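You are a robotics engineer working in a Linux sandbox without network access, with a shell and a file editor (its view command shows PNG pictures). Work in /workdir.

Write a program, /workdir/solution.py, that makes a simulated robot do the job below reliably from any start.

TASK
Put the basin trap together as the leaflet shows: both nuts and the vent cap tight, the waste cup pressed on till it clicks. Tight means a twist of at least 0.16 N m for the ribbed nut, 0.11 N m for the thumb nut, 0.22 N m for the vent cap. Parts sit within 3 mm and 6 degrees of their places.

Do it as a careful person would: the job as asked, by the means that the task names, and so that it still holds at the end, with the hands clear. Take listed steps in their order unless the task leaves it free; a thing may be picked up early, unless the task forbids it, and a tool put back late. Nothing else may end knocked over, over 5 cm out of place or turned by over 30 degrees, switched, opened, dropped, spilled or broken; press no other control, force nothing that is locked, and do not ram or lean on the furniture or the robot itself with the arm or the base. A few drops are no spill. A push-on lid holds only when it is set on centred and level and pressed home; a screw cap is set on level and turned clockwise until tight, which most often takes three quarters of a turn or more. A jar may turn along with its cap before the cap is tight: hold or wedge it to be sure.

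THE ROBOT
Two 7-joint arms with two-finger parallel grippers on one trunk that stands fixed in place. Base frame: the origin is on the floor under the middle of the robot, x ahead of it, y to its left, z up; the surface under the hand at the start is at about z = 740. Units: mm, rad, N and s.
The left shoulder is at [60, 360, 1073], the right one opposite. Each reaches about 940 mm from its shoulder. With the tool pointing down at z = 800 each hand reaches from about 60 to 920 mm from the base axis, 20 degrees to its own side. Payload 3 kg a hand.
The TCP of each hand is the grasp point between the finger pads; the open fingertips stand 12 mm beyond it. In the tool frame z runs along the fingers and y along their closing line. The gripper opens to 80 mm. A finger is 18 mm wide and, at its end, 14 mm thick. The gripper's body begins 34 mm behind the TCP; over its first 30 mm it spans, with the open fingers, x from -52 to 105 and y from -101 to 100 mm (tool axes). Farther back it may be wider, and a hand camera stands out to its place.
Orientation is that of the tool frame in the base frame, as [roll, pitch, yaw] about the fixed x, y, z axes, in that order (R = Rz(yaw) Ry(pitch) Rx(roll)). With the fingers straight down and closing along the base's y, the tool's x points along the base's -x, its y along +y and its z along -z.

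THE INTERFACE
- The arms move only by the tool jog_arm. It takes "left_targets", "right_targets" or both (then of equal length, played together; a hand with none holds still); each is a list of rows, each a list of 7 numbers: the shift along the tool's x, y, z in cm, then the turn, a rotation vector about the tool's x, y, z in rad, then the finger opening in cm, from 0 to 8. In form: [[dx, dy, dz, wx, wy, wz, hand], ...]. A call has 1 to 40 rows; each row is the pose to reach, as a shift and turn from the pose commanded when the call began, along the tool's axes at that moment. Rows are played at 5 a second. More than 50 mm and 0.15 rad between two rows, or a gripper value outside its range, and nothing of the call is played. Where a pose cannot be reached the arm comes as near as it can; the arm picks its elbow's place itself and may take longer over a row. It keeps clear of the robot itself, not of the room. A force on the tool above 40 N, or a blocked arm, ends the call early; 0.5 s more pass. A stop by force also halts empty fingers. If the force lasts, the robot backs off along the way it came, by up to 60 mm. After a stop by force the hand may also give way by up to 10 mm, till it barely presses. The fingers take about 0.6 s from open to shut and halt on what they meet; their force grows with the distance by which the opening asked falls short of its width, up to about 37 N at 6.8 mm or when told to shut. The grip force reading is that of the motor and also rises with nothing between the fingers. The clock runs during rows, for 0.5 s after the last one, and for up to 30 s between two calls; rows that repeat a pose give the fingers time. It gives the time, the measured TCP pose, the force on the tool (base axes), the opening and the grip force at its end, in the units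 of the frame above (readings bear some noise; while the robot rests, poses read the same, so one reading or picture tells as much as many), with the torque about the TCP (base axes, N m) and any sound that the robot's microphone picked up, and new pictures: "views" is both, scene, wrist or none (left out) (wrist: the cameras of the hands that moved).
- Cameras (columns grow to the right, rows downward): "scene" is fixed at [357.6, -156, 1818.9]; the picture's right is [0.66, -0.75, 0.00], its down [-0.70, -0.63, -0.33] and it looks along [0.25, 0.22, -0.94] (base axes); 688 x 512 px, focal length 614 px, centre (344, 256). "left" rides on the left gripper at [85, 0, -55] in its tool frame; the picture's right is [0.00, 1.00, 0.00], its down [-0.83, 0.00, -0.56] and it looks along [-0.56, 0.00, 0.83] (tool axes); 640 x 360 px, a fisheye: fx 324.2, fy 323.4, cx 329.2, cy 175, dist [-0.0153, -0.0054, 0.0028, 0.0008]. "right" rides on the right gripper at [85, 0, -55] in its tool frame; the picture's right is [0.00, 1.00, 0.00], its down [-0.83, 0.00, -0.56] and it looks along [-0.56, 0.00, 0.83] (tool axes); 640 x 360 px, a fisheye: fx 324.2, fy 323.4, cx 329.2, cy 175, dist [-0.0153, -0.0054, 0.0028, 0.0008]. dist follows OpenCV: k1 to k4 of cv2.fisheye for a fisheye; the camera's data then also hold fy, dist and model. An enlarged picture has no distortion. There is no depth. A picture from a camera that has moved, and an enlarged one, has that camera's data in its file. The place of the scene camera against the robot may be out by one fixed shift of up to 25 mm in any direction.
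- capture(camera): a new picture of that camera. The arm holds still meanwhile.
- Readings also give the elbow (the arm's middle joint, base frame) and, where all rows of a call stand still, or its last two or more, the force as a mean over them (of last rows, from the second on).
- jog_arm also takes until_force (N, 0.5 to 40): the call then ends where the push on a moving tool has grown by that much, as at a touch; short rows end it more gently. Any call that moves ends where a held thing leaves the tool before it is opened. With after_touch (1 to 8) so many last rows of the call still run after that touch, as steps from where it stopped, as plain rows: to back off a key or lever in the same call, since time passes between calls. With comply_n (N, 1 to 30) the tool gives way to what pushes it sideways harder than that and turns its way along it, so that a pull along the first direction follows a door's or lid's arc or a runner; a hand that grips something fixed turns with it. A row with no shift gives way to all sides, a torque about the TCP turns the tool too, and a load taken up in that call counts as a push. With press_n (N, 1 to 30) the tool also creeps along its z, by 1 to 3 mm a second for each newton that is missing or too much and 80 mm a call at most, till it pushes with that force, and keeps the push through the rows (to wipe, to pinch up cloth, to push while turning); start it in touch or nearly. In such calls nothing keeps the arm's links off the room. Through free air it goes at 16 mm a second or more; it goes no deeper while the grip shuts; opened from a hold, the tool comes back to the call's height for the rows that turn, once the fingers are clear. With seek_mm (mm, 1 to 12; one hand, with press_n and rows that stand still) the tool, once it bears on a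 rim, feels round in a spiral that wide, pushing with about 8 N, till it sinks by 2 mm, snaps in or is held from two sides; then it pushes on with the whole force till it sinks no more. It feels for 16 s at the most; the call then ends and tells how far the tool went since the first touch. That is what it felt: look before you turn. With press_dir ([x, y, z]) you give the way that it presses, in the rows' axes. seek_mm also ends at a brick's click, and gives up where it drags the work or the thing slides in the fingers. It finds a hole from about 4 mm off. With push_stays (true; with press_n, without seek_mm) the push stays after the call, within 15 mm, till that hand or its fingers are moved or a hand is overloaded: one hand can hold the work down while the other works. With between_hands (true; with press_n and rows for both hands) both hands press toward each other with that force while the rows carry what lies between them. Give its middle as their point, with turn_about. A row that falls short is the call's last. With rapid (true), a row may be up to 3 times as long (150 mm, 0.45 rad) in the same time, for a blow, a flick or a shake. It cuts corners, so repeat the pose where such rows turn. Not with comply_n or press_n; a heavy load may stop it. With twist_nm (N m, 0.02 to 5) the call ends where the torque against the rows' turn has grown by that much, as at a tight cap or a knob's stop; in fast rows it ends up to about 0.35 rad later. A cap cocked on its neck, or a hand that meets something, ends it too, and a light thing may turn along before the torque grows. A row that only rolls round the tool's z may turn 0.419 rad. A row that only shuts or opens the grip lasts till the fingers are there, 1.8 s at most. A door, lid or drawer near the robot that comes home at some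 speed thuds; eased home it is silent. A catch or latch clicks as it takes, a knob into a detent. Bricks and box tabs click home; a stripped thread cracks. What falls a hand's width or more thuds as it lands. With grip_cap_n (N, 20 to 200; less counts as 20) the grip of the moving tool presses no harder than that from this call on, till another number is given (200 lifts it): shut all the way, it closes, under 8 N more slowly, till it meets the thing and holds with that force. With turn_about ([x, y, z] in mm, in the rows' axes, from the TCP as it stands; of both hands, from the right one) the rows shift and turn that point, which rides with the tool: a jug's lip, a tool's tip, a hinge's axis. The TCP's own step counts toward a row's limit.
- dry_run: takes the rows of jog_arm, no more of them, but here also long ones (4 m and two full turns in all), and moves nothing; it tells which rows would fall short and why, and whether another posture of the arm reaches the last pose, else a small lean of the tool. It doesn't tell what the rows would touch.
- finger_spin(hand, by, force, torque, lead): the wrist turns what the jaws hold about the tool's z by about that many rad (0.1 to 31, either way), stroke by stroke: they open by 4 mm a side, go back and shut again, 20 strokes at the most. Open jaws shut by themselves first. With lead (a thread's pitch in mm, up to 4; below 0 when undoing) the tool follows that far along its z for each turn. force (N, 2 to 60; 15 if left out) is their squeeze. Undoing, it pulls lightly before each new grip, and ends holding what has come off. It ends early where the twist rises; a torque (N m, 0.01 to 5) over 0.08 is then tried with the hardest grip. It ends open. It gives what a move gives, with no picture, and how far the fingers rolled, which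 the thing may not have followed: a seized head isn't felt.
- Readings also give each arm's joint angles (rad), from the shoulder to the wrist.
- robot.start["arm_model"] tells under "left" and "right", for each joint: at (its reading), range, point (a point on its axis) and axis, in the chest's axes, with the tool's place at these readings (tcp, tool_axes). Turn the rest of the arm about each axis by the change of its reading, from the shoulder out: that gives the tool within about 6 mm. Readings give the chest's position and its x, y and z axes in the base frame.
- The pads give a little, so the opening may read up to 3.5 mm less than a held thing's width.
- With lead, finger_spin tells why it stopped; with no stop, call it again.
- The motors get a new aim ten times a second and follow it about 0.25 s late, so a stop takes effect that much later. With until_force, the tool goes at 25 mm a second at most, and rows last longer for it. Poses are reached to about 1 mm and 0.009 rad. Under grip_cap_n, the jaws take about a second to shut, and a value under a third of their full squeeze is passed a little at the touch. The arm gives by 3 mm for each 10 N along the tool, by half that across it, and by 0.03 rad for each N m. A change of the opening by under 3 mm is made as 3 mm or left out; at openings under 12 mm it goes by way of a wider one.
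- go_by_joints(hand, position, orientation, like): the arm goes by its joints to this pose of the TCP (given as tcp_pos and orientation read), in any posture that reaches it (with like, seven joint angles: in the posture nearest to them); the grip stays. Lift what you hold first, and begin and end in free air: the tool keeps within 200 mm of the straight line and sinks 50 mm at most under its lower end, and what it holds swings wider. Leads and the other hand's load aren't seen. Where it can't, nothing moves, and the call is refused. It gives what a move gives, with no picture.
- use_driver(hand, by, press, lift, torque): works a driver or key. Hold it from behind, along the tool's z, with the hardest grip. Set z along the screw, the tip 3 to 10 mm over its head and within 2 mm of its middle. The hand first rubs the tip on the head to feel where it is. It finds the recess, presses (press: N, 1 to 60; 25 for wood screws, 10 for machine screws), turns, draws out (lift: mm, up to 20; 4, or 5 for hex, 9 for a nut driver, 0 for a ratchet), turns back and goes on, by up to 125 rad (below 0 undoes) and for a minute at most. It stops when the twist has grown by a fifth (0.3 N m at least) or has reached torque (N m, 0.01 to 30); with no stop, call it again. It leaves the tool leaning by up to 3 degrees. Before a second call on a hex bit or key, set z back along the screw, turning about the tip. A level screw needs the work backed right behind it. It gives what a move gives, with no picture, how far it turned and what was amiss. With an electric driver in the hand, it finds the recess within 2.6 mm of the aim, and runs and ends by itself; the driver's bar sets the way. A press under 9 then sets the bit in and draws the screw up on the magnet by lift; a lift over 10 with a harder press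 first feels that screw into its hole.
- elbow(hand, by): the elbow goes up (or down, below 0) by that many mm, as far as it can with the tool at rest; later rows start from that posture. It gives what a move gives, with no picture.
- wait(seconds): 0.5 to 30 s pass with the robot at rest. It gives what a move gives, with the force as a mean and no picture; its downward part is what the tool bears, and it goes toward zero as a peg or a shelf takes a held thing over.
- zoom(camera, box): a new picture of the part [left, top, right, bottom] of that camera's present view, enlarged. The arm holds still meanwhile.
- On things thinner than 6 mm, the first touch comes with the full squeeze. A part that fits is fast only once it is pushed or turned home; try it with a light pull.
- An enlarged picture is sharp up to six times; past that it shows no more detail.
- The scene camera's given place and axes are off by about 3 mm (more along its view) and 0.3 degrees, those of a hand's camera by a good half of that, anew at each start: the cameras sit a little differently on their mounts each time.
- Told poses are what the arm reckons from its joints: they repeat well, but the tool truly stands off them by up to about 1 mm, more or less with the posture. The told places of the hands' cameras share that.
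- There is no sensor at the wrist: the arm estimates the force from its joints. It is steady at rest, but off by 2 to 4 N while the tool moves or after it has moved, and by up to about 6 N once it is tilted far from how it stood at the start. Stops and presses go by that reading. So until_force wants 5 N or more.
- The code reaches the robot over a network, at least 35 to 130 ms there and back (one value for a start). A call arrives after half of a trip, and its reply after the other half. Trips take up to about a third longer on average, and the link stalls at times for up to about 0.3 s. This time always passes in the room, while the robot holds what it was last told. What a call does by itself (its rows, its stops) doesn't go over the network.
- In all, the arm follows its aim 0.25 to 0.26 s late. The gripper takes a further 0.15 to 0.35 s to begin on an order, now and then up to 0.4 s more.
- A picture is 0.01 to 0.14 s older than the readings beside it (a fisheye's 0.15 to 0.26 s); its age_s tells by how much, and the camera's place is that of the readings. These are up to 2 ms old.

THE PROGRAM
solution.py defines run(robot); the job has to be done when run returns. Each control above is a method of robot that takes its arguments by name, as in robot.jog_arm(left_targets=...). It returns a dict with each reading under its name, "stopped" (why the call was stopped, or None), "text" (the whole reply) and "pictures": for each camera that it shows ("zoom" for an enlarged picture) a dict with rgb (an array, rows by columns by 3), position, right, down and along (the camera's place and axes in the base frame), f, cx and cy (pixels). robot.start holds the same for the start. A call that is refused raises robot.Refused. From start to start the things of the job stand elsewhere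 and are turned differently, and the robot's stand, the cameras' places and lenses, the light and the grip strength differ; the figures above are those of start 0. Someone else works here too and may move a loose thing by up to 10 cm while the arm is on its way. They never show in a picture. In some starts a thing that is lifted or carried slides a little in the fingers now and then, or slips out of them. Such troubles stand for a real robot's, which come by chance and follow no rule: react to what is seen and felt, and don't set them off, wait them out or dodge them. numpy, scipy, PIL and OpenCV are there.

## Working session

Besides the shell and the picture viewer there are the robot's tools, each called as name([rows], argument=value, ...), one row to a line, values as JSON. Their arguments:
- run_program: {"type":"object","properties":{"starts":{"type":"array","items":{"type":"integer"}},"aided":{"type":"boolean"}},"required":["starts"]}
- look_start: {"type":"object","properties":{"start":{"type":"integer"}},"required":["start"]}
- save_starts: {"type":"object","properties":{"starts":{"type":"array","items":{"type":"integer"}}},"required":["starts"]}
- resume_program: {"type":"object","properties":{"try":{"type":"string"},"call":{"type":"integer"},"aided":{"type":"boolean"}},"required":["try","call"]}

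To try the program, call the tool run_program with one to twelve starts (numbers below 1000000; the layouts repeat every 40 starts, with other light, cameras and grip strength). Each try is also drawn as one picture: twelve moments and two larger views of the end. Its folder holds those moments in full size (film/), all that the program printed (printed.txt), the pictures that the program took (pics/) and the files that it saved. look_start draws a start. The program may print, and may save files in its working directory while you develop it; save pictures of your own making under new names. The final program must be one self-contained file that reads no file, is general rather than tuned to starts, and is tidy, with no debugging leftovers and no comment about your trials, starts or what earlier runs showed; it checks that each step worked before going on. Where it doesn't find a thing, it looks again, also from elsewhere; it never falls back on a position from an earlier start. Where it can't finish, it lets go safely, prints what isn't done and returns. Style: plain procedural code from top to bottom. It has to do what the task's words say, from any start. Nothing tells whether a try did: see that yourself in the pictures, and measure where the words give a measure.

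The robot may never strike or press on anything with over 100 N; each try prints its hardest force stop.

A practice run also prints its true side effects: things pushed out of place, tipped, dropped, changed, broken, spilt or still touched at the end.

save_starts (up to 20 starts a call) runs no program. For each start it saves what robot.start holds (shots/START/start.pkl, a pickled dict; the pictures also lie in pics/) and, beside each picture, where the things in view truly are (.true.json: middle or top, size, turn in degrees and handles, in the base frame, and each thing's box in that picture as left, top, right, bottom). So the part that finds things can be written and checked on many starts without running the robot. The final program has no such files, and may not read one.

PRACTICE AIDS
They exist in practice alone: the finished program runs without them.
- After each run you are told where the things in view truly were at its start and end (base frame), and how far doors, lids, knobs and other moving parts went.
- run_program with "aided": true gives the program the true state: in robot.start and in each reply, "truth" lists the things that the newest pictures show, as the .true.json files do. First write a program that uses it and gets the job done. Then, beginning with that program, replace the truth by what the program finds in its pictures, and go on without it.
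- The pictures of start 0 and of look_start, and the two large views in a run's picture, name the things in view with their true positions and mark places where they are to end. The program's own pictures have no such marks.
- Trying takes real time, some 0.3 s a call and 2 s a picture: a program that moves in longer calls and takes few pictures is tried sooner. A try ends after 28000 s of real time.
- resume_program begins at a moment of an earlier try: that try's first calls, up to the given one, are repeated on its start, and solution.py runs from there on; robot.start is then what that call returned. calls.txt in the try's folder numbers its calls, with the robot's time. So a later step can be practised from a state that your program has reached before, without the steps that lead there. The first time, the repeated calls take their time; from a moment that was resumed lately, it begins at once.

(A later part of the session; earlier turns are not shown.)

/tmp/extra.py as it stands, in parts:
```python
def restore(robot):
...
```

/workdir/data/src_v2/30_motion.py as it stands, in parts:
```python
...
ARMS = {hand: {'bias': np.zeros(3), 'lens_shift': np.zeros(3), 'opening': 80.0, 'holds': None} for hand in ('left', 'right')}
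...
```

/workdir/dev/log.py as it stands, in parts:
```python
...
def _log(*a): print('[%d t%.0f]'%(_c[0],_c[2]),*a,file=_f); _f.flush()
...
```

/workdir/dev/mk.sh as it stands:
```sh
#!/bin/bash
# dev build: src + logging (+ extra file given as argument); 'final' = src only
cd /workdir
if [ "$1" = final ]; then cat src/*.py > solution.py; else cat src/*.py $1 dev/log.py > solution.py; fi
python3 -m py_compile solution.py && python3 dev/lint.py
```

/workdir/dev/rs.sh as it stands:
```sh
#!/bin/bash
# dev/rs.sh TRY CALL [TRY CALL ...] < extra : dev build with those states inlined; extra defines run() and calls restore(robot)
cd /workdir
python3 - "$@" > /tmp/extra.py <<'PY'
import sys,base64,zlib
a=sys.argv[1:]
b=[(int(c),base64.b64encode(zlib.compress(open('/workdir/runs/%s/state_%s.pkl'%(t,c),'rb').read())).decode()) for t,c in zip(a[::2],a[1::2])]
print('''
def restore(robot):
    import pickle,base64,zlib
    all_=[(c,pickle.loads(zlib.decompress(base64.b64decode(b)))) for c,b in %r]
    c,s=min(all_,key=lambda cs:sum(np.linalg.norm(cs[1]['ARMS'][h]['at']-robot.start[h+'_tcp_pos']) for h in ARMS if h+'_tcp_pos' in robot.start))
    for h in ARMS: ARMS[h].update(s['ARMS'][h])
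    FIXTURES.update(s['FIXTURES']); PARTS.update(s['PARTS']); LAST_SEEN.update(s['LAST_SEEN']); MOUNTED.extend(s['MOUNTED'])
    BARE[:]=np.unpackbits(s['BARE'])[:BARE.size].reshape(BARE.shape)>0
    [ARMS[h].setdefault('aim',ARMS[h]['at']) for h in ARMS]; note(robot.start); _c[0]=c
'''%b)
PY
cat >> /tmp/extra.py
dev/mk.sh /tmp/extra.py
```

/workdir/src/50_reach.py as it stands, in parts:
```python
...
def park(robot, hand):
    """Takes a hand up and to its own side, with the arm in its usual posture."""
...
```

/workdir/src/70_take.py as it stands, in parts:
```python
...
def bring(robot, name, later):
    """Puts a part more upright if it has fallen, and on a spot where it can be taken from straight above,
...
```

```bash
cd /workdir; grep -H -B1 "slipped out" runs/0[234]*/log.txt | grep -v "^--" | grep -v "TROUBLE in make_handy" | cut -c1-250 | sed 's/the commanded pose is now the measured one//; s/log.txt//' | head -80; sed -n '/^\[223/,/^\[228/p;/^\[239/,/^\[243/p' runs/040_start40/log.txt | cut -c1-160
```

```text
runs/030_start40/-[204 t519] travel<set_on  l [ 495.8 -212.1  815. ] w 0.0 F [-2.5 -0.7 -0.8]  ['stopped in row 1 (left hand): the held thing left the tool; ']
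runs/030_start40/:[204 t519] !! TROUBLE in mount the vent cap slipped out of the fingers
runs/030_start40/-[297 t786] travel<set_on  l [681.2 285.4 916.1] w 0.0 F [-2.1  0.2 -0.5]  ['heard: thud', 'stopped in row 7 (left hand): the held thing left the tool; ']
runs/030_start40/:[297 t786] !! TROUBLE in mount the strainer slipped out of the fingers
runs/030_start58/-[110 t271] travel<set_on  l [787.2 255.3 902.7] w 0.0 F [-1.2  0.   1.8]  ['heard: thud', 'stopped in row 4 (left hand): the held thing left the tool; ']
runs/030_start58/:[110 t271] !! TROUBLE in mount the blue washer slipped out of the fingers
runs/032_start58/-[399 t1362] travel<set_on  l [675.4 -13.6 880.7] w 0.0 F [-1.9 -2.   0.9]  ['stopped in row 4 (left hand): the held thing left the tool; ']
runs/032_start58/:[399 t1362] !! TROUBLE in mount the drain cover slipped out of the fingers
runs/037_start50/-[289 t750] travel<set_on  r [436.4 -71.1 979.1] w 0.0 F [ 0.8 -0.9  2.3]  ['heard: thud', 'stopped in row 4 (right hand): the held thing left the tool; ']
runs/037_start50/:[289 t750] !! TROUBLE in mount the thumb nut slipped out of the fingers
runs/039_start53/-[64 t165] travel<put_down  r [ 694.3 -185.5  887.3] w 0.0 F [-0.3  2.2  2.2]  ['stopped in row 4 (right hand): the held thing left the tool; ']
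runs/039_start53/:[64 t165] !! TROUBLE in bring the thumb nut slipped out of the fingers
runs/039_start53/-[80 t201] take<bring  r [ 705.1 -212.4  785.6] w 0.0 F [-0.3  0.8  0.6]  
runs/039_start53/:[80 t201] !! TROUBLE in bring the thumb nut slipped out of the fingers
runs/039_start83/-[284 t777] travel<set_on  r [ 450.4 -100.5  862.2] w 0.0 F [ 0.6  0.  -3.3]  ['stopped in row 3 (right hand): the held thing left the tool; ']
runs/039_start83/:[284 t777] !! TROUBLE in mount the thumb nut slipped out of the fingers
[223 t540]   FIT 44 aim_at thumb [538.89 171.34 740.24] d(tool) [ 0.   0.2 -0.2] tilt [-0.2  0. ] up 0 share 0.96 sup 41 col 0.91  true [540.0, 170.0, 746.0] ti
[224 t542] take<fetch  l [538.9 171.1 770.7] w 38.2 F [-2.2  1.1 -0.2]  
[225 t544] take<fetch  l [538.8 170.8 754.7] w 38.2 F [-1.8  1.6 -0.1] {'until_force': 8} 
[226 t546] take<fetch  l [538.7 170.6 754.7] w 23.6 F [-1.5  1.4  0.4]  
[227 t547] take<fetch  l [538.5 171.8 779.2] w 23.6 F [-1.9 -0.1 -2. ]  
[228 t548] recover<persist  l [538.7 171.7 819.8] w 0.0 F [-2.2 -0.8 -0.9]  ['stopped in row 5 (left hand): the held thing left the tool; the commanded pose is 
[239 t570]   FIT 51 aim_at thumb [535.19 170.99 740.3 ] d(tool) [ 0.1 -0.1 -0.3] tilt [-0.2  0.2] up 0 share 0.94 sup 39 col 0.90  true [536.0, 170.0, 746.0] ti
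[240 t572] take<fetch  l [535.5 171.3 770.2] w 38.4 F [-2.4  1.1  0.5]  
[241 t574] take<fetch  l [535.3 171.3 755. ] w 38.4 F [-2.4  0.5  0.3] {'until_force': 8} 
[242 t576] take<fetch  l [535.3 171.1 754. ] w 23.8 F [-2.5  0.4  0.3]  
[243 t577] take<fetch  l [535.6 170.8 779.6] w 0.0 F [-3.7 -0.2 -0.8]  ['stopped in row 4 (left hand): the held thing left the tool; the commanded pose is now t
```

```bash
cd /workdir; ls runs/039_start53/state_*; dev/rs.sh 039_start53 176 <<'EOF'
def run(robot):
    restore(robot)
    _log('joints', ARMS['left']['joints'])
    for _ in range(3):
        try:
            park(robot, 'left'); break
        except Trouble as t:
            _log('T', t, ARMS['left']['at'], ARMS['left']['joints'])
    _log('joints', ARMS['left']['at'], ARMS['left']['joints'])
EOF
```

```text
runs/039_start53/state_107.pkl
runs/039_start53/state_127.pkl
runs/039_start53/state_152.pkl
runs/039_start53/state_174.pkl
runs/039_start53/state_176.pkl
runs/039_start53/state_178.pkl
runs/039_start53/state_180.pkl
runs/039_start53/state_182.pkl
runs/039_start53/state_184.pkl
runs/039_start53/state_186.pkl
runs/039_start53/state_188.pkl
runs/039_start53/state_56.pkl
runs/039_start53/state_73.pkl
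runs/039_start53/state_89.pkl
unused: []
longest line 5792
```

resume_program(try="039_start53", call=176, aided=true)

```text
start 53: the program ran to its end; ended at 486 s after 7 calls; force stops 1, the hardest at 40 N; side effects: none; picture: runs/041_start53/film.png
truly, at the start (base frame, mm): inlet pipe middle [586.0, 279.0, 782.0], turned 83.0 degrees; blue washer middle [812.0, 138.0, 761.0], turned -65.0 degrees; red ring middle [712.0, 356.0, 759.0], turned -65.0 degrees; valve seat middle [589.0, -119.0, 752.0], turned -178.0 degrees; valve float middle [599.0, -440.0, 756.0], turned -163.0 degrees; black gasket middle [779.0, 209.0, 760.0], turned -65.0 degrees; strainer middle [744.0, 286.0, 762.0], turned -65.0 degrees; drain cover middle [661.0, -335.0, 751.0], turned 113.0 degrees; ribbed nut middle [608.0, 9.0, 753.0], turned -63.0 degrees; vent cap middle [792.0, -250.0, 761.0], turned -106.0 degrees; waste cup middle [606.0, 418.0, 774.0], turned -146.0 degrees; thumb nut middle [698.0, -182.0, 746.0], turned -144.0 degrees; ribbed board middle [762.0, 245.0, 748.0], turned -65.0 degrees
truly, at the end (base frame, mm): inlet pipe middle [741.0, 15.0, 877.0], turned -3.0 degrees; blue washer middle [740.0, 15.0, 869.0], turned -88.0 degrees; red ring middle [741.0, -74.0, 870.0], turned -62.0 degrees; valve seat middle [589.0, -119.0, 752.0], turned -178.0 degrees; valve float middle [599.0, -440.0, 756.0], turned -163.0 degrees; black gasket middle [779.0, 209.0, 760.0], turned -65.0 degrees; strainer middle [744.0, 286.0, 762.0], turned -65.0 degrees; drain cover middle [661.0, -335.0, 751.0], turned 113.0 degrees; ribbed nut middle [740.0, 15.0, 864.0], turned -83.0 degrees; vent cap middle [792.0, -250.0, 761.0], turned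 -106.0 degrees; waste cup middle [606.0, 418.0, 774.0], turned -146.0 degrees; thumb nut middle [727.0, -218.0, 746.0], turned -150.0 degrees
```

```bash
cd /workdir; cut -c1-260 runs/041_start53/log.txt; cat runs/041_start53/printed.txt; dev/mk.sh
```

```text
[176 t0] joints [ 0.5   1.48  1.79  0.11 -1.78  1.68 -0.72]
[177 t466] park<run  l [729.6 -63.2 946.8] w 79.9 F [ 1.3 -1.1  0. ]  
[178 t467] park<run  l [728.6 -61.5 947.6] w 79.9 F [ 0.2 -2.   1.5]  ['left hand out of reach, approached as far as the arm can: row 1 (row 1: joint 4 at its end (1 is at the shoulder); short by 22.0 mm and 0.052 rad)']
[179 t469] go_by_joints<bend_elbow go_by_joints l [706.8 -48.6 961.9] w 79.9 F [ 0.9 -2.2  1.7]  
[179 t469] T the left hand did not get through: out of reach [706.8 -48.6 961.9] [-0.04  1.53  1.77  1.02 -1.64  1.76 -0.35]
[180 t470] park<run  l [707.5 -48.1 968. ] w 79.9 F [ 0.2 -3.3  1.6]  
[181 t476] park<run  l [ 350.7  430.1 1121.9] w 79.9 F [ 1.3 -2.2  2. ]  
[182 t478] raise_elbow<park elbow l [ 350.8  430.2 1122. ] w 79.9 F [ 0.3 -2.2  1.4] {'by': 200} ['left hand out of reach, approached as far as the arm can: row 1']
[183 t486] go_by_joints<park go_by_joints l [ 350.2  430.2 1122.9] w 79.9 F [-0.6 -1.3  0.6]  
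[183 t486] joints [ 350.2  430.2 1122.9] [-0.23 -0.84 -0.    2.67 -0.01  1.32 -0.23]
[183 t486] END mounted 4 real 11 s cpu 1 s
unused: []
longest line 138
```

run_program(starts=[53,98,120,121,122,123,125,127,130,133,137,138], aided=true)

```text
start 53: the program ran to its end; ended at 1081 s after 342 calls; force stops 0; side effects: none; picture: runs/042_start53/film.png
truly, at the start (base frame, mm): inlet pipe middle [586.0, 279.0, 782.0], turned 83.0 degrees; blue washer middle [812.0, 138.0, 761.0], turned -65.0 degrees; red ring middle [712.0, 356.0, 759.0], turned -65.0 degrees; valve seat middle [589.0, -119.0, 752.0], turned -178.0 degrees; valve float middle [599.0, -440.0, 756.0], turned -163.0 degrees; black gasket middle [779.0, 209.0, 760.0], turned -65.0 degrees; strainer middle [744.0, 286.0, 762.0], turned -65.0 degrees; drain cover middle [661.0, -335.0, 751.0], turned 113.0 degrees; ribbed nut middle [608.0, 9.0, 753.0], turned -63.0 degrees; vent cap middle [792.0, -250.0, 761.0], turned -106.0 degrees; waste cup middle [606.0, 418.0, 774.0], turned -146.0 degrees; thumb nut middle [698.0, -182.0, 746.0], turned -144.0 degrees; ribbed board middle [762.0, 245.0, 748.0], turned -65.0 degrees
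truly, at the end (base frame, mm): inlet pipe middle [740.0, 15.0, 877.0], turned 83.0 degrees; blue washer middle [740.0, 15.0, 869.0], turned -91.0 degrees; red ring middle [740.0, -74.0, 870.0], turned -98.0 degrees; valve seat middle [740.0, -74.0, 883.0], turned -180.0 degrees; black gasket middle [739.0, 16.0, 943.0], turned -38.0 degrees; strainer middle [739.0, 15.0, 951.0], turned -87.0 degrees; drain cover middle [740.0, 15.0, 969.0], turned 140.0 degrees; ribbed nut middle [740.0, 15.0, 864.0], turned -83.0 degrees; vent cap middle [740.0, -75.0, 893.0], turned -24.0 degrees; waste cup middle [740.0, 15.0, 934.0], turned 179.0 degrees; thumb nut middle [740.0, 15.0, 963.0], turned -135.0 degrees
The trap is put together.

start 98: the program ran to its end; ended at 1379 s after 373 calls; force stops 0; side effects: none; picture: runs/042_start98/film.png
truly, at the start (base frame, mm): inlet pipe middle [671.0, 218.0, 782.0], turned 87.0 degrees; blue washer middle [799.0, 239.0, 761.0], turned -97.0 degrees; red ring middle [830.0, 477.0, 759.0], turned -97.0 degrees; valve seat middle [781.0, -330.0, 752.0], turned -177.0 degrees; valve float middle [815.0, -139.0, 756.0], turned 96.0 degrees; black gasket middle [809.0, 316.0, 760.0], turned -97.0 degrees; strainer middle [820.0, 400.0, 762.0], turned -97.0 degrees; drain cover middle [676.0, -15.0, 751.0], turned -148.0 degrees; ribbed nut middle [554.0, -3.0, 753.0], turned 164.0 degrees; vent cap middle [697.0, -207.0, 761.0], turned -58.0 degrees; waste cup middle [937.0, 240.0, 774.0], turned 176.0 degrees; thumb nut middle [621.0, 221.0, 746.0], turned 55.0 degrees; ribbed board middle [814.0, 356.0, 748.0], turned -97.0 degrees
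truly, at the end (base frame, mm): inlet pipe middle [791.0, 115.0, 877.0], turned 64.0 degrees; blue washer middle [791.0, 115.0, 869.0], turned -159.0 degrees; red ring middle [790.0, 26.0, 870.0], turned 176.0 degrees; valve seat middle [790.0, 26.0, 883.0], turned -146.0 degrees; black gasket middle [791.0, 116.0, 943.0], turned -104.0 degrees; strainer middle [791.0, 116.0, 951.0], turned -119.0 degrees; drain cover middle [790.0, 116.0, 969.0], turned 168.0 degrees; ribbed nut middle [790.0, 115.0, 864.0], turned -172.0 degrees; vent cap middle [790.0, 25.0, 893.0], turned -37.0 degrees; waste cup middle [791.0, 115.0, 934.0], turned -76.0 degrees; thumb nut middle [791.0, 115.0, 963.0], turned 22.0 degrees
Trouble: the valve seat is not where it should be.
The trap is put together.

start 120: the program ran to its end; ended at 1056 s after 336 calls; force stops 0; side effects: none; picture: runs/042_start120/film.png
truly, at the start (base frame, mm): inlet pipe middle [583.0, 31.0, 782.0], turned -175.0 degrees; blue washer middle [606.0, 263.0, 761.0], turned -116.0 degrees; red ring middle [710.0, 480.0, 759.0], turned -116.0 degrees; valve seat middle [567.0, -47.0, 752.0], turned -84.0 degrees; valve float middle [631.0, 144.0, 756.0], turned -103.0 degrees; black gasket middle [640.0, 334.0, 760.0], turned -116.0 degrees; strainer middle [677.0, 411.0, 762.0], turned -116.0 degrees; drain cover middle [554.0, -300.0, 751.0], turned 44.0 degrees; ribbed nut middle [510.0, 86.0, 753.0], turned -22.0 degrees; vent cap middle [493.0, -217.0, 761.0], turned -15.0 degrees; waste cup middle [807.0, 482.0, 774.0], turned 58.0 degrees; thumb nut middle [780.0, 20.0, 746.0], turned 127.0 degrees; ribbed board middle [657.0, 370.0, 748.0], turned -116.0 degrees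; leaflet middle [963.0, 6.0, 873.0], turned -82.0 degrees
truly, at the end (base frame, mm): inlet pipe middle [689.0, 115.0, 877.0], turned 123.0 degrees; blue washer middle [690.0, 115.0, 869.0], turned -125.0 degrees; red ring middle [691.0, 26.0, 870.0], turned -156.0 degrees; valve float middle [690.0, 26.0, 891.0], turned -88.0 degrees; black gasket middle [690.0, 115.0, 943.0], turned -125.0 degrees; strainer middle [689.0, 115.0, 951.0], turned -142.0 degrees; drain cover middle [689.0, 115.0, 969.0], turned 73.0 degrees; ribbed nut middle [690.0, 115.0, 864.0], turned -9.0 degrees; vent cap middle [690.0, 25.0, 894.0], turned 8.0 degrees; waste cup middle [689.0, 115.0, 934.0], turned 27.0 degrees; thumb nut middle [689.0, 115.0, 963.0], turned -155.0 degrees
The trap is put together.

start 121: the program ran to its end; ended at 1096 s after 376 calls; force stops 0; side effects: trap o ring on the floor; picture: runs/042_start121/film.png
truly, at the start (base frame, mm): inlet pipe middle [417.0, 343.0, 782.0], turned 98.0 degrees; blue washer middle [631.0, 79.0, 761.0], turned -91.0 degrees; red ring middle [635.0, 319.0, 759.0], turned -91.0 degrees; valve seat middle [688.0, -69.0, 752.0], turned 99.0 degrees; valve float middle [497.0, -141.0, 756.0], turned 135.0 degrees; black gasket middle [632.0, 157.0, 760.0], turned -91.0 degrees; strainer middle [634.0, 242.0, 762.0], turned -91.0 degrees; drain cover middle [624.0, -471.0, 751.0], turned 79.0 degrees; ribbed nut middle [740.0, 192.0, 753.0], turned 164.0 degrees; vent cap middle [426.0, -263.0, 761.0], turned -51.0 degrees; waste cup middle [526.0, 279.0, 774.0], turned 92.0 degrees; thumb nut middle [472.0, -74.0, 746.0], turned 115.0 degrees; ribbed board middle [633.0, 197.0, 748.0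], turned -91.0 degrees; leaflet middle [877.0, -193.0, 873.0], turned -81.0 degrees
truly, at the end (base frame, mm): inlet pipe middle [590.0, -36.0, 877.0], turned 29.0 degrees; valve seat middle [422.0, -131.0, 752.0], turned 1.0 degrees; valve float middle [497.0, -141.0, 756.0], turned 135.0 degrees; black gasket middle [632.0, 157.0, 760.0], turned -91.0 degrees; strainer middle [634.0, 242.0, 762.0], turned -91.0 degrees; drain cover middle [624.0, -471.0, 751.0], turned 79.0 degrees; ribbed nut middle [590.0, -35.0, 864.0], turned 141.0 degrees; vent cap middle [426.0, -263.0, 761.0], turned -51.0 degrees; waste cup middle [526.0, 279.0, 774.0], turned 92.0 degrees; thumb nut middle [472.0, -74.0, 746.0], turned 115.0 degrees
Trouble: the red ring slipped out of the fingers.
Trouble: the red ring is not to be seen.
Trouble: the red ring is not to be seen.
Trouble: the red ring is not to be seen.
Trouble: the red ring is not to be seen.
Trouble: the red ring is not to be seen.
Trouble: the red ring is not to be seen.
Trouble: the red ring is not to be seen.
Not mounted: red ring, valve seat, valve float, vent cap, waste cup, black gasket, strainer, thumb nut, drain cover

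start 122: the program ran to its end; ended at 1258 s after 412 calls; force stops 0; side effects: none; picture: runs/042_start122/film.png
truly, at the start (base frame, mm): inlet pipe middle [419.0, -5.0, 782.0], turned 52.0 degrees; blue washer middle [548.0, 205.0, 761.0], turned -99.0 degrees; red ring middle [586.0, 442.0, 759.0], turned -99.0 degrees; valve seat middle [636.0, -21.0, 752.0], turned 173.0 degrees; valve float middle [527.0, -193.0, 756.0], turned -159.0 degrees; black gasket middle [561.0, 282.0, 760.0], turned -99.0 degrees; strainer middle [574.0, 366.0, 762.0], turned -99.0 degrees; drain cover middle [471.0, -295.0, 751.0], turned 120.0 degrees; ribbed nut middle [440.0, 393.0, 753.0], turned 91.0 degrees; vent cap middle [483.0, -404.0, 761.0], turned 56.0 degrees; waste cup middle [433.0, 123.0, 774.0], turned 125.0 degrees; thumb nut middle [562.0, -424.0, 746.0], turned 103.0 degrees; leaflet middle [787.0, 78.0, 873.0], turned -86.0 degrees; ribbed board middle [567.0, 321.0, 748.0], turned -99.0 degrees
truly, at the end (base frame, mm): inlet pipe middle [540.0, 15.0, 877.0], turned 29.0 degrees; red ring middle [541.0, -75.0, 870.0], turned -147.0 degrees; black gasket middle [541.0, 16.0, 943.0], turned -116.0 degrees; strainer middle [539.0, 15.0, 951.0], turned -137.0 degrees; drain cover middle [540.0, 14.0, 969.0], turned 149.0 degrees; ribbed nut middle [540.0, 15.0, 864.0], turned 51.0 degrees; vent cap middle [540.0, -75.0, 893.0], turned 88.0 degrees; waste cup middle [540.0, 15.0, 934.0], turned 120.0 degrees; thumb nut middle [540.0, 15.0, 963.0], turned 118.0 degrees
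Trouble: the valve seat slipped out of the fingers.
The trap is put together.

start 123: the program ran to its end; ended at 1468 s after 466 calls; force stops 0; side effects: none; picture: runs/042_start123/film.png
truly, at the start (base frame, mm): inlet pipe middle [504.0, 311.0, 782.0], turned -123.0 degrees; blue washer middle [618.0, 93.0, 761.0], turned -92.0 degrees; red ring middle [626.0, 333.0, 759.0], turned -92.0 degrees; valve seat middle [478.0, -484.0, 752.0], turned 76.0 degrees; valve float middle [527.0, -445.0, 756.0], turned -44.0 degrees; black gasket middle [620.0, 171.0, 760.0], turned -92.0 degrees; strainer middle [623.0, 256.0, 762.0], turned -92.0 degrees; drain cover middle [568.0, -333.0, 751.0], turned 180.0 degrees; ribbed nut middle [464.0, 1.0, 753.0], turned -99.0 degrees; vent cap middle [408.0, -362.0, 761.0], turned -9.0 degrees; waste cup middle [402.0, 132.0, 774.0], turned 110.0 degrees; thumb nut middle [662.0, -104.0, 746.0], turned 111.0 degrees; ribbed board middle [622.0, 211.0, 748.0], turned -92.0 degrees
truly, at the end (base frame, mm): inlet pipe middle [589.0, -35.0, 877.0], turned -159.0 degrees; red ring middle [590.0, -124.0, 870.0], turned -133.0 degrees; black gasket middle [590.0, -35.0, 943.0], turned -110.0 degrees; strainer middle [589.0, -34.0, 951.0], turned -119.0 degrees; drain cover middle [589.0, -35.0, 969.0], turned -152.0 degrees; ribbed nut middle [590.0, -35.0, 864.0], turned -103.0 degrees; vent cap middle [590.0, -125.0, 894.0], turned 16.0 degrees; waste cup middle [589.0, -35.0, 934.0], turned 106.0 degrees; thumb nut middle [589.0, -35.0, 963.0], turned 92.0 degrees
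Trouble: the thumb nut slipped out of the fingers.
Trouble: the thumb nut slipped out of the fingers.
Trouble: the thumb nut slipped out of the fingers.
The trap is put together.

start 125: the program ran to its end; ended at 1036 s after 345 calls; force stops 0; side effects: none; picture: runs/042_start125/film.png
truly, at the start (base frame, mm): inlet pipe middle [428.0, 331.0, 782.0], turned -29.0 degrees; blue washer middle [646.0, 294.0, 761.0], turned -103.0 degrees; red ring middle [699.0, 529.0, 759.0], turned -103.0 degrees; valve seat middle [523.0, -214.0, 752.0], turned -81.0 degrees; valve float middle [699.0, 91.0, 756.0], turned -38.0 degrees; black gasket middle [664.0, 371.0, 760.0], turned -103.0 degrees; strainer middle [682.0, 453.0, 762.0], turned -103.0 degrees; drain cover middle [539.0, -64.0, 751.0], turned 60.0 degrees; ribbed nut middle [515.0, 282.0, 753.0], turned -27.0 degrees; vent cap middle [484.0, 126.0, 761.0], turned 84.0 degrees; waste cup middle [641.0, 651.0, 774.0], turned 142.0 degrees; thumb nut middle [617.0, -254.0, 746.0], turned -89.0 degrees; leaflet middle [853.0, -5.0, 873.0], turned -84.0 degrees; ribbed board middle [672.0, 410.0, 748.0], turned -103.0 degrees
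truly, at the end (base frame, mm): inlet pipe middle [590.0, 166.0, 877.0], turned -115.0 degrees; red ring middle [590.0, 75.0, 870.0], turned -149.0 degrees; black gasket middle [589.0, 166.0, 943.0], turned -125.0 degrees; strainer middle [589.0, 166.0, 951.0], turned -139.0 degrees; drain cover middle [589.0, 166.0, 969.0], turned 81.0 degrees; ribbed nut middle [590.0, 165.0, 864.0], turned -40.0 degrees; vent cap middle [590.0, 75.0, 893.0], turned 37.0 degrees; waste cup middle [590.0, 166.0, 934.0], turned 93.0 degrees; thumb nut middle [590.0, 166.0, 963.0], turned -76.0 degrees
Trouble: the strainer slipped out of the fingers.
The trap is put together.

start 127: the program ran to its end; ended at 1103 s after 362 calls; force stops 0; side effects: none; picture: runs/042_start127/film.png
truly, at the start (base frame, mm): inlet pipe middle [584.0, 250.0, 782.0], turned -10.0 degrees; blue washer middle [555.0, -51.0, 761.0], turned -102.0 degrees; red ring middle [604.0, 184.0, 759.0], turned -102.0 degrees; valve seat middle [530.0, -398.0, 752.0], turned 51.0 degrees; valve float middle [466.0, -539.0, 756.0], turned 21.0 degrees; black gasket middle [571.0, 25.0, 760.0], turned -102.0 degrees; strainer middle [588.0, 109.0, 762.0], turned -102.0 degrees; drain cover middle [408.0, -382.0, 751.0], turned 51.0 degrees; ribbed nut middle [431.0, 13.0, 753.0], turned -4.0 degrees; vent cap middle [643.0, -345.0, 761.0], turned -32.0 degrees; waste cup middle [383.0, 123.0, 774.0], turned 1.0 degrees; thumb nut middle [362.0, -231.0, 746.0], turned -85.0 degrees
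truly, at the end (base frame, mm): inlet pipe middle [541.0, -185.0, 877.0], turned -147.0 degrees; red ring middle [540.0, -274.0, 870.0], turned -169.0 degrees; black gasket middle [540.0, -186.0, 943.0], turned -117.0 degrees; strainer middle [541.0, -186.0, 951.0], turned -124.0 degrees; drain cover middle [540.0, -186.0, 969.0], turned 80.0 degrees; ribbed nut middle [540.0, -185.0, 864.0], turned -8.0 degrees; vent cap middle [540.0, -275.0, 893.0], turned -117.0 degrees; waste cup middle [541.0, -185.0, 934.0], turned -12.0 degrees; thumb nut middle [541.0, -185.0, 963.0], turned -90.0 degrees
Trouble: the valve seat is not where it should be.
Trouble: the drain cover slipped out of the fingers.
The trap is put together.

start 130: the program ran to its end; ended at 1157 s after 383 calls; force stops 0; side effects: none; picture: runs/042_start130/film.png
truly, at the start (base frame, mm): inlet pipe middle [359.0, -2.0, 782.0], turned 177.0 degrees; blue washer middle [719.0, 105.0, 761.0], turned -72.0 degrees; red ring middle [647.0, 334.0, 759.0], turned -72.0 degrees; valve seat middle [360.0, -114.0, 752.0], turned -13.0 degrees; valve float middle [484.0, -260.0, 756.0], turned -81.0 degrees; black gasket middle [696.0, 180.0, 760.0], turned -72.0 degrees; strainer middle [670.0, 261.0, 762.0], turned -72.0 degrees; drain cover middle [556.0, -442.0, 751.0], turned -78.0 degrees; ribbed nut middle [501.0, 116.0, 753.0], turned 141.0 degrees; vent cap middle [548.0, -230.0, 761.0], turned 136.0 degrees; waste cup middle [553.0, 372.0, 774.0], turned -177.0 degrees; thumb nut middle [416.0, -85.0, 746.0], turned 78.0 degrees; leaflet middle [778.0, -165.0, 873.0], turned -94.0 degrees; ribbed board middle [684.0, 218.0, 748.0], turned -72.0 degrees
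truly, at the end (base frame, mm): inlet pipe middle [490.0, -35.0, 877.0], turned 116.0 degrees; red ring middle [490.0, -125.0, 870.0], turned -118.0 degrees; black gasket middle [491.0, -35.0, 943.0], turned -100.0 degrees; strainer middle [490.0, -35.0, 951.0], turned -106.0 degrees; drain cover middle [489.0, -35.0, 969.0], turned -32.0 degrees; ribbed nut middle [490.0, -35.0, 864.0], turned 128.0 degrees; vent cap middle [490.0, -125.0, 894.0], turned 114.0 degrees; waste cup middle [490.0, -35.0, 934.0], turned 146.0 degrees; thumb nut middle [490.0, -35.0, 963.0], turned 135.0 degrees
Trouble: the valve seat is not where it should be.
Trouble: the waste cup slipped out of the fingers.
The trap is put together.

start 133: the program ran to its end; ended at 1062 s after 341 calls; force stops 0; side effects: none; picture: runs/042_start133/film.png
truly, at the start (base frame, mm): inlet pipe middle [586.0, 279.0, 782.0], turned 83.0 degrees; blue washer middle [812.0, 138.0, 761.0], turned -65.0 degrees; red ring middle [712.0, 356.0, 759.0], turned -65.0 degrees; valve seat middle [589.0, -119.0, 752.0], turned -178.0 degrees; valve float middle [599.0, -440.0, 756.0], turned -163.0 degrees; black gasket middle [779.0, 209.0, 760.0], turned -65.0 degrees; strainer middle [744.0, 286.0, 762.0], turned -65.0 degrees; drain cover middle [661.0, -335.0, 751.0], turned 113.0 degrees; ribbed nut middle [608.0, 9.0, 753.0], turned -63.0 degrees; vent cap middle [792.0, -250.0, 761.0], turned -106.0 degrees; waste cup middle [606.0, 418.0, 774.0], turned -146.0 degrees; thumb nut middle [698.0, -182.0, 746.0], turned -144.0 degrees; ribbed board middle [762.0, 245.0, 748.0], turned -65.0 degrees
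truly, at the end (base frame, mm): inlet pipe middle [740.0, 15.0, 877.0], turned 120.0 degrees; blue washer middle [740.0, 15.0, 869.0], turned -75.0 degrees; red ring middle [739.0, -75.0, 870.0], turned -93.0 degrees; valve seat middle [741.0, -75.0, 883.0], turned -179.0 degrees; black gasket middle [740.0, 15.0, 943.0], turned -38.0 degrees; strainer middle [741.0, 15.0, 951.0], turned -86.0 degrees; drain cover middle [741.0, 14.0, 969.0], turned 139.0 degrees; ribbed nut middle [740.0, 15.0, 864.0], turned -100.0 degrees; vent cap middle [740.0, -75.0, 893.0], turned -23.0 degrees; waste cup middle [740.0, 15.0, 934.0], turned 180.0 degrees; thumb nut middle [740.0, 15.0, 963.0], turned -145.0 degrees
The trap is put together.

start 137: the program ran to its end; ended at 976 s after 317 calls; force stops 0; side effects: none; picture: runs/042_start137/film.png
truly, at the start (base frame, mm): inlet pipe middle [410.0, 467.0, 782.0], turned 15.0 degrees; blue washer middle [750.0, 165.0, 761.0], turned -88.0 degrees; red ring middle [742.0, 405.0, 759.0], turned -88.0 degrees; valve seat middle [662.0, -302.0, 752.0], turned -114.0 degrees; valve float middle [415.0, 73.0, 756.0], turned -162.0 degrees; black gasket middle [747.0, 243.0, 760.0], turned -88.0 degrees; strainer middle [744.0, 328.0, 762.0], turned -88.0 degrees; drain cover middle [495.0, -287.0, 751.0], turned -96.0 degrees; ribbed nut middle [452.0, 258.0, 753.0], turned 11.0 degrees; vent cap middle [419.0, -397.0, 761.0], turned 156.0 degrees; waste cup middle [595.0, 223.0, 774.0], turned 79.0 degrees; thumb nut middle [625.0, -226.0, 746.0], turned 91.0 degrees; leaflet middle [842.0, -146.0, 873.0], turned -78.0 degrees; ribbed board middle [746.0, 283.0, 748.0], turned -88.0 degrees
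truly, at the end (base frame, mm): inlet pipe middle [591.0, 15.0, 877.0], turned -26.0 degrees; blue washer middle [590.0, 15.0, 869.0], turned -126.0 degrees; red ring middle [590.0, -75.0, 870.0], turned -128.0 degrees; valve seat middle [590.0, -74.0, 883.0], turned -90.0 degrees; valve float middle [590.0, -74.0, 891.0], turned -163.0 degrees; black gasket middle [591.0, 15.0, 943.0], turned -114.0 degrees; strainer middle [591.0, 15.0, 951.0], turned -120.0 degrees; drain cover middle [591.0, 15.0, 969.0], turned -70.0 degrees; ribbed nut middle [590.0, 15.0, 864.0], turned -4.0 degrees; vent cap middle [590.0, -75.0, 893.0], turned -172.0 degrees; waste cup middle [591.0, 15.0, 934.0], turned 57.0 degrees; thumb nut middle [591.0, 15.0, 963.0], turned 76.0 degrees
The trap is put together.

start 138: the program ran to its end; ended at 1251 s after 356 calls; force stops 1, the hardest at 41 N; side effects: none; picture: runs/042_start138/film.png
truly, at the start (base frame, mm): inlet pipe middle [671.0, 218.0, 782.0], turned 87.0 degrees; blue washer middle [799.0, 239.0, 761.0], turned -97.0 degrees; red ring middle [830.0, 477.0, 759.0], turned -97.0 degrees; valve seat middle [781.0, -330.0, 752.0], turned -177.0 degrees; valve float middle [815.0, -139.0, 756.0], turned 96.0 degrees; black gasket middle [809.0, 316.0, 760.0], turned -97.0 degrees; strainer middle [820.0, 400.0, 762.0], turned -97.0 degrees; drain cover middle [676.0, -15.0, 751.0], turned -148.0 degrees; ribbed nut middle [554.0, -3.0, 753.0], turned 164.0 degrees; vent cap middle [697.0, -207.0, 761.0], turned -58.0 degrees; waste cup middle [937.0, 240.0, 774.0], turned 176.0 degrees; thumb nut middle [621.0, 221.0, 746.0], turned 55.0 degrees; ribbed board middle [814.0, 356.0,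 748.0], turned -97.0 degrees
truly, at the end (base frame, mm): inlet pipe middle [790.0, 116.0, 877.0], turned 12.0 degrees; blue washer middle [790.0, 115.0, 869.0], turned -161.0 degrees; red ring middle [790.0, 26.0, 870.0], turned -143.0 degrees; valve seat middle [790.0, 25.0, 883.0], turned -141.0 degrees; black gasket middle [790.0, 116.0, 943.0], turned -103.0 degrees; strainer middle [790.0, 115.0, 951.0], turned -114.0 degrees; drain cover middle [790.0, 115.0, 969.0], turned 168.0 degrees; ribbed nut middle [790.0, 115.0, 864.0], turned -179.0 degrees; vent cap middle [790.0, 25.0, 893.0], turned -39.0 degrees; waste cup middle [790.0, 116.0, 934.0], turned -76.0 degrees; thumb nut middle [790.0, 116.0, 963.0], turned 22.0 degrees
The trap is put together.
```

```bash
cd /workdir; ls runs/042_start121 | head -30; python3 dev/dig.py 042_start121 | cut -c1-220 | head -40
```

```text
calls.pkl
calls.txt
film
film.png
fit_001_inlet.jpg
fit_001_inlet.pkl
fit_002_inlet.jpg
fit_002_inlet.pkl
fit_003_inlet.jpg
fit_003_inlet.pkl
fit_004_vent.jpg
fit_004_vent.pkl
fit_005_vent.jpg
fit_005_vent.pkl
fit_006_vent.jpg
fit_006_vent.pkl
fit_007_inlet.jpg
fit_007_inlet.pkl
fit_008_vent.jpg
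fit_008_vent.pkl
fit_009_inlet.jpg
fit_009_inlet.pkl
fit_010_seat.jpg
fit_010_seat.pkl
fit_011_pipe.jpg
fit_011_pipe.pkl
fit_012_pipe.jpg
fit_012_pipe.pkl
fit_013_inlet.jpg
fit_013_inlet.pkl
##### /workdir/runs/042_start121
[27 t74] raise_elbow<travel elbow l [591.9 -33.8 920.3] w 80.1 F [-0.5  0.2 -0.4] {'by': 200} ['left hand out of reach, approached as far as the arm can: row 1']
[30 t80] raise_elbow<travel elbow l [591.6 -34.5 920.5] w 80.1 F [-0.4 -1.6 -0.9] {'by': 200} ['left hand out of reach, approached as far as the arm can: row 1']
[44 t112] raise_elbow<park elbow r [ 348.  -428.8 1122. ] w 80.1 F [-1.8  2.   0.3] {'by': 200} ['right hand out of reach, approached as far as the arm can: row 1']
[46 t120] raise_elbow<travel elbow l [591.1 -35.4 912.9] w 80.1 F [-0.8  1.1  0.3] {'by': 200} ['left hand out of reach, approached as far as the arm can: row 1']
[54 t138] == bring seat
[106 t241]   FIT 21 aim_at nut [739.37 192.43 739.73] d(tool) [ 1.4 -3.4  0.3] tilt [ 0.  -0.2] up 0 share 0.96 sup 64 col 0.90  true [740.0, 192.0, 753.0] tilt 0
[124 t368] spin<screw_tight finger_spin l [590.  -34.5 886. ] w 64.7 F [-1.6 -1.3  0.5] {'by': 20, 'torque': 0.3} ['fingers rolled: 15.603', 'strokes: 8', 'stopped: TWIST']
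[137 t394] travel<set_on  l [ 605.8 -122.5  941.9] w 0.0 F [-1.   1.2  0.4]  ['heard: thud', 'stopped in row 23 (left hand): the held thing left the tool; the commanded pose is now the measured one']
[137 t394] !! TROUBLE in mount the red ring slipped out of the fingers
[137 t394] == search ring
[138 t395] travel<find_on_neck  l [ 589.4 -124.1  933.7] w 79.6 F [0.4 0.  2.5]  ['heard: thud, thud']
[139 t395]   FIT 27 examine ring [ 589.65 -126.02  862.37] d(tool) [-1.8  0.1  4.6] tilt [-0.1  0.1] up 0 share 0.84 sup 11 col 0.00  true [589.0, -116.0, 2.0] tilt 0
[139 t395]   FIT 28 examine ring [ 591.13 -130.23  866.62] d(tool) [-6.1  1.4  0.4] tilt [-16.4  19.5] up 26 share 0.56 sup -14 col 0.00  true [589.0, -116.0, 2.0] tilt 0
[139 t395]   FIT 29 examine ring [ 590.02 -124.14  866.87] d(tool) [0.  0.5 8.1] tilt [-0.1  0.1] up 0 share 0.63 sup -10 col 0.00  true [589.0, -116.0, 2.0] tilt 0
[139 t395]   FIT 30 examine ring [ 591.64 -125.66  871.32] d(tool) [-1.6  2.1  3.7] tilt [-20.7  18.1] up 29 share 0.42 sup -32 col 0.00  true [589.0, -116.0, 2.0] tilt 0
[139 t395]   FIT 31 examine ring [ 589.94 -125.5   875.42] d(tool) [-1.3  0.4  7.6] tilt [-0.1  0.1] up 0 share 0.42 sup -49 col 0.00  true [589.0, -116.0, 2.0] tilt 0
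[139 t395]   FIT 32 examine ring [ 589.16 -123.5   872.6 ] d(tool) [ 0.7 -0.3 10.4] tilt [15.3 11. ] up 19 share 0.56 sup -28 col 0.00  true [589.0, -116.0, 2.0] tilt 0
[139 t395]   FIT 33 examine ring [ 589.76 -121.02  879.97] d(tool) [ 3.2  0.4 11. ] tilt [-0.1  0.1] up 0 share 0.36 sup -63 col 0.00  true [589.0, -116.0, 2.0] tilt 0
[139 t395]   FIT 34 examine ring [ 593.97 -120.49  880.17] d(tool) [ 3.5  4.7 10.8] tilt [-2.2 20.2] up 21 share 0.38 sup -58 col 0.00  true [589.0, -116.0, 2.0] tilt 0
[139 t395]   FIT 35 examine ring [ 591.76 -125.85  870.94] d(tool) [-1.7  1.3  7.9] tilt [15.2 27. ] up 33 share 0.56 sup -23 col 0.00  true [589.0, -116.0, 2.0] tilt 0
[139 t395]   FIT 36 examine ring [ 591.72 -124.17  872.29] d(tool) [-0.7  1.6  6.5] tilt [15.9 29. ] up 35 share 0.55 sup -25 col 0.00  true [589.0, -116.0, 2.0] tilt 0
[139 t395]   FIT 37 examine ring [ 589.25 -124.35  871.29] d(tool) [-1.  -0.3  7.5] tilt [15.5  6.3] up 17 share 0.64 sup -15 col 0.00  true [589.0, -116.0, 2.0] tilt 0
[139 t395]   FIT 38 examine ring [ 587.43 -125.05  871.13] d(tool) [-1.4 -1.5  7.7] tilt [ 16.6 -28.3] up 35 share 0.52 sup -26 col 0.00  true [589.0, -116.0, 2.0] tilt 0
[139 t395]   FIT 39 examine ring [ 587.84 -124.81  871.02] d(tool) [-0.6 -0.8  7.8] tilt [ 17.6 -26.3] up 34 share 0.51 sup -26 col 0.00  true [589.0, -116.0, 2.0] tilt 0
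[139 t395]   FIT 40 examine ring [ 587.86 -125.1   870.9 ] d(tool) [-0.2 -1.   7.9] tilt [ -5.  -28.1] up 30 share 0.50 sup -27 col 0.00  true [589.0, -116.0, 2.0] tilt 0
[139 t395]   FIT 41 examine ring [ 592.57 -128.81  872.42] d(tool) [-3.9  2.9  6.4] tilt [-4.6 19.2] up 20 share 0.43 sup -38 col 0.00  true [589.0, -116.0, 2.0] tilt 0
[139 t395]   FIT 42 examine ring [ 591.77 -125.92  870.39] d(tool) [-1.2  1.6  8.4] tilt [ 1.3 27.2] up 28 share 0.57 sup -21 col 0.00  true [589.0, -116.0, 2.0] tilt 0
[143 t416]   FIT 43 examine ring [ 590.43 -122.24  861.98] d(tool) [-2.2 -0.2  5. ] tilt [0.1 0. ] up 0 share 0.89 sup 17 col 0.00  true [589.0, -116.0, 2.0] tilt 0
[143 t416]   FIT 44 examine ring [ 590.34 -122.4   862.31] d(tool) [-2.  -0.2  4.7] tilt [-0.1 -0.1] up 0 share 0.89 sup 18 col 0.00  true [589.0, -116.0, 2.0] tilt 0
[143 t416]   FIT 45 examine ring [ 588.43 -125.82  870.97] d(tool) [1.9 0.4 4. ] tilt [0.1 0. ] up 0 share 0.53 sup -21 col 0.00  true [589.0, -116.0, 2.0] tilt 0
[143 t416]   FIT 46 examine ring [ 589.78 -123.54  870.17] d(tool) [-0.7 -0.1  4.8] tilt [16.6 -1. ] up 17 share 0.73 sup 4 col 0.00  true [589.0, -116.0, 2.0] tilt 0
[143 t416]   FIT 47 examine ring [ 587.36 -123.01  875.55] d(tool) [-0.3  2.4  7.4] tilt [0.1 0. ] up 0 share 0.37 sup -59 col 0.00  true [589.0, -116.0, 2.0] tilt 0
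[143 t416]   FIT 48 examine ring [ 588.67 -125.22  873.05] d(tool) [ 1.2  0.3 10. ] tilt [12.6 -0.1] up 13 share 0.49 sup -29 col 0.00  true [589.0, -116.0, 2.0] tilt 0
[143 t416]   FIT 49 examine ring [ 587.42 -127.56  880.72] d(tool) [ 3.9  0.7 10.3] tilt [0.1 0. ] up 0 share 0.35 sup -62 col 0.00  true [589.0, -116.0, 2.0] tilt 0
[143 t416]   FIT 50 examine ring [ 587.03 -129.07  882.4 ] d(tool) [5.4 0.5 8.6] tilt [  6.7 -23.8] up 26 share 0.43 sup -48 col 0.00  true [589.0, -116.0, 2.0] tilt 0
[143 t416]   FIT 51 examine ring [ 591.56 -123.92  870.6 ] d(tool) [-0.7 -1.1  8.2] tilt [ 10.7 -27. ] up 30 share 0.54 sup -20 col 0.00  true [589.0, -116.0, 2.0] tilt 0
[143 t416]   FIT 52 examine ring [ 592.18 -123.19  870.13] d(tool) [-1.1 -1.8  8.7] tilt [ -7.1 -26.4] up 29 share 0.53 sup -20 col 0.00  true [589.0, -116.0, 2.0] tilt 0
[143 t416]   FIT 53 examine ring [ 588.49 -121.04  869.75] d(tool) [-1.8  1.7  9. ] tilt [-9.5 24.8] up 28 share 0.47 sup -33 col 0.00  true [589.0, -116.0, 2.0] tilt 0
[143 t416]   FIT 54 examine ring [ 587.73 -121.32  870.14] d(tool) [-1.7  1.8  8.7] tilt [10.9 19.3] up 23 share 0.42 sup -36 col 0.00  true [589.0, -116.0, 2.0] tilt 0Traceback (most recent call last):
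  File "/workdir/dev/dig.py", line 22, in <module>
    if show: print(l[:230].replace('the twist at the wrist rose to the torque asked for','TWIST'))
             ~~~~~^^^^^^^^^^^^^^^^^^^^^^^^^^^^^^^^^^^^^^^^^^^^^^^^^^^^^^^^^^^^^^^^^^^^^^^^^^^^^^^^
BrokenPipeError: [Errno 32] Broken pipe
```

```bash
cd /workdir; for d in runs/042*; do grep -H -B4 "TROUBLE in \(mount\|bring\).*slipped out" $d/log.txt | grep -v "^--" | cut -c1-200 | sed 's/the commanded pose is now the measured one//; s/log.txt//; s/runs.042_//'; grep -A60 "TROUBLE in \(mount\|bring\).*slipped out" $d/log.txt | grep -E "^\[[0-9 t]*\]   -> \(array" | head -3; done
```

```text
start121/-[134 t385] take<fetch  l [649.7 333.4 770. ] w 15.3 F [-0.4 -1.   2. ]  
start121/-[135 t387] take<fetch  l [648.9 333.3 770.8] w 5.2 F [-0.9 -0.4  1. ]  
start121/-[136 t389] take<fetch  l [649.  333.2 795.6] w 5.2 F [-0.8  0.  -1.2]  
start121/-[137 t394] travel<set_on  l [ 605.8 -122.5  941.9] w 0.0 F [-1.   1.2  0.4]  ['heard: thud', 'stopped in row 23 (left hand): the held thing left the tool; the commanded pose 
start121/:[137 t394] !! TROUBLE in mount the red ring slipped out of the fingers
start122/-[57 t147] take<bring  r [636.5 -20.3 770.1] w 45.9 F [-0.7 -0.9  0.8] {'until_force': 8} 
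start122/-[58 t149] take<bring  r [636.6 -20.3 770.2] w 30.6 F [-0.4 -0.4  0.5]  
start122/-[59 t150] take<bring  r [636.  -21.1 794.8] w 30.6 F [-0.1 -0.5 -0.3]  
start122/-[62 t158] travel<put_down  r [ 387.4 -102.1  790.1] w 20.4 F [ 0.9 -0.8 -1. ]  ['stopped in row 10 (right hand): the held thing left the tool; the commanded pose is now the m
start122/:[62 t158] !! TROUBLE in bring the valve seat slipped out of the fingers
[75 t189]   -> (array([ 346.22, -111.59,  763.1 ]), array([ 0.  ,  0.01, -1.  ]))
start123/-[298 t818] take<fetch  r [ 449.6 -100.7  754.2] w 38.9 F [ 0.  -0.1 -0.9] {'until_force': 8} 
start123/-[299 t819] take<fetch  r [ 449.5 -100.6  754.3] w 23.6 F [-0.3  0.2  0.1]  
start123/-[300 t820] take<fetch  r [ 449.6 -101.2  779.3] w 23.6 F [ 0.5  0.3 -0.8]  
start123/-[301 t822] travel<set_on  r [ 448.7 -101.   896.5] w 0.0 F [-0.1  0.1 -0.5]  ['heard: thud', 'stopped in row 4 (right hand): the held thing left the tool; the commanded pose 
start123/:[301 t822] !! TROUBLE in mount the thumb nut slipped out of the fingers
start123/-[344 t969] take<bring  r [416.9 -38.8 756.2] w 46.6 F [0.7 1.1 0.2] {'until_force': 8} 
start123/-[345 t970] take<bring  r [416.9 -38.6 756.4] w 23.8 F [ 1.  -0.1 -0.3]  
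start123/-[346 t972] take<bring  r [416.6 -39.  781.1] w 23.8 F [1.7 0.4 0. ]  
start123/-[347 t975] travel<put_down  r [421.6 -41.7 797.9] w 0.0 F [-1.4  0.  -0.9]  ['stopped in row 12 (right hand): the held thing left the tool; the commanded pose is now the meas
start123/:[347 t975] !! TROUBLE in bring the thumb nut slipped out of the fingers
start123/:[347 t975] !! TROUBLE in mount the thumb nut slipped out of the fingers
start123/-[392 t1123] take<bring  r [421.2 -38.1 756.4] w 46.6 F [1.1 0.  0.4] {'until_force': 8} 
start123/-[393 t1124] take<bring  r [420.9 -37.5 756.6] w 23.8 F [ 0.3 -0.4  1.1]  
start123/-[394 t1126] take<bring  r [420.6 -37.5 781.6] w 23.8 F [ 1.8  0.4 -0.5]  
start123/-[395 t1129] travel<put_down  r [421.9 -40.3 787. ] w 0.0 F [-0.5 -0.2 -0.5]  ['stopped in row 11 (right hand): the held thing left the tool; the commanded pose is now the mea
start123/:[395 t1129] !! TROUBLE in bring the thumb nut slipped out of the fingers
start123/:[395 t1129] !! TROUBLE in mount the thumb nut slipped out of the fingers
[311 t846]   -> (array([ 410.05, -145.22,  752.  ]), array([ 0.,  0., -1.]))
[337 t941]   -> (array([422.9 , -46.76, 752.31]), array([-0.53,  0.85, -0.  ]))
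[360 t1012]   -> (array([473.34, -78.74, 752.  ]), array([ 0.,  0., -1.]))
start125/-[256 t677] take<fetch  l [680.1 455.  786.7] w 28.6 F [-0.7  0.4  0.8]  
start125/-[257 t679] take<fetch  l [681.1 455.3 773.9] w 28.6 F [-0.4  0.5  1.8] {'until_force': 8} 
start125/-[258 t680] take<fetch  l [681.5 454.8 774.1] w 14.7 F [-0.3  1.7  3.9]  
start125/-[259 t682] take<fetch  l [680.8 454.3 798.1] w 0.0 F [-1.   1.  -0.3]  ['stopped in row 4 (left hand): the held thing left the tool; the commanded pose is now the measured on
start125/:[259 t682] !! TROUBLE in mount the strainer slipped out of the fingers
[268 t699]   -> (array([681.29, 454.42, 757.1 ]), array([-0.,  0.,  1.]))
start127/-[332 t1048] take<fetch  r [ 406.4 -382.6  778.4] w 67.8 F [ 0.3 -0.6  0.9]  
start127/-[333 t1050] take<fetch  r [ 406.5 -382.3  757.5] w 67.8 F [2.2 0.8 0.9] {'until_force': 8} 
start127/-[334 t1052] take<fetch  r [ 406.6 -382.4  757.5] w 51.8 F [1.7 0.5 0.5]  
start127/-[335 t1053] take<fetch  r [ 406.6 -382.5  781.6] w 0.0 F [ 0.  -0.3 -0.4]  ['stopped in row 4 (right hand): the held thing left the tool; the commanded pose is now the measur
start127/:[335 t1053] !! TROUBLE in mount the drain cover slipped out of the fingers
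[344 t1071]   -> (array([ 406.06, -380.79,  740.04]), array([-0., -0.,  1.]))
start130/-[251 t701] take<fetch  l [554.7 371.  780.5] w 70.7 F [0.9 0.4 0.1] {'until_force': 8} 
start130/-[252 t702] take<fetch  l [554.5 371.2 780.8] w 54.2 F [ 0.7 -0.6  3. ]  
start130/-[253 t704] take<fetch  l [554.7 371.  805. ] w 54.2 F [-0.2  1.  -0.9]  
start130/-[254 t708] travel<set_on  l [507.5  69.5 907.7] w 0.0 F [-0.6 -0.5 -0.6]  ['stopped in row 15 (left hand): the held thing left the tool; the commanded pose is now the measure
start130/:[254 t708] !! TROUBLE in mount the waste cup slipped out of the fingers
[265 t742]   -> (array([514.71, 125.74, 740.12]), array([-0.  ,  0.01,  1.  ]))
```

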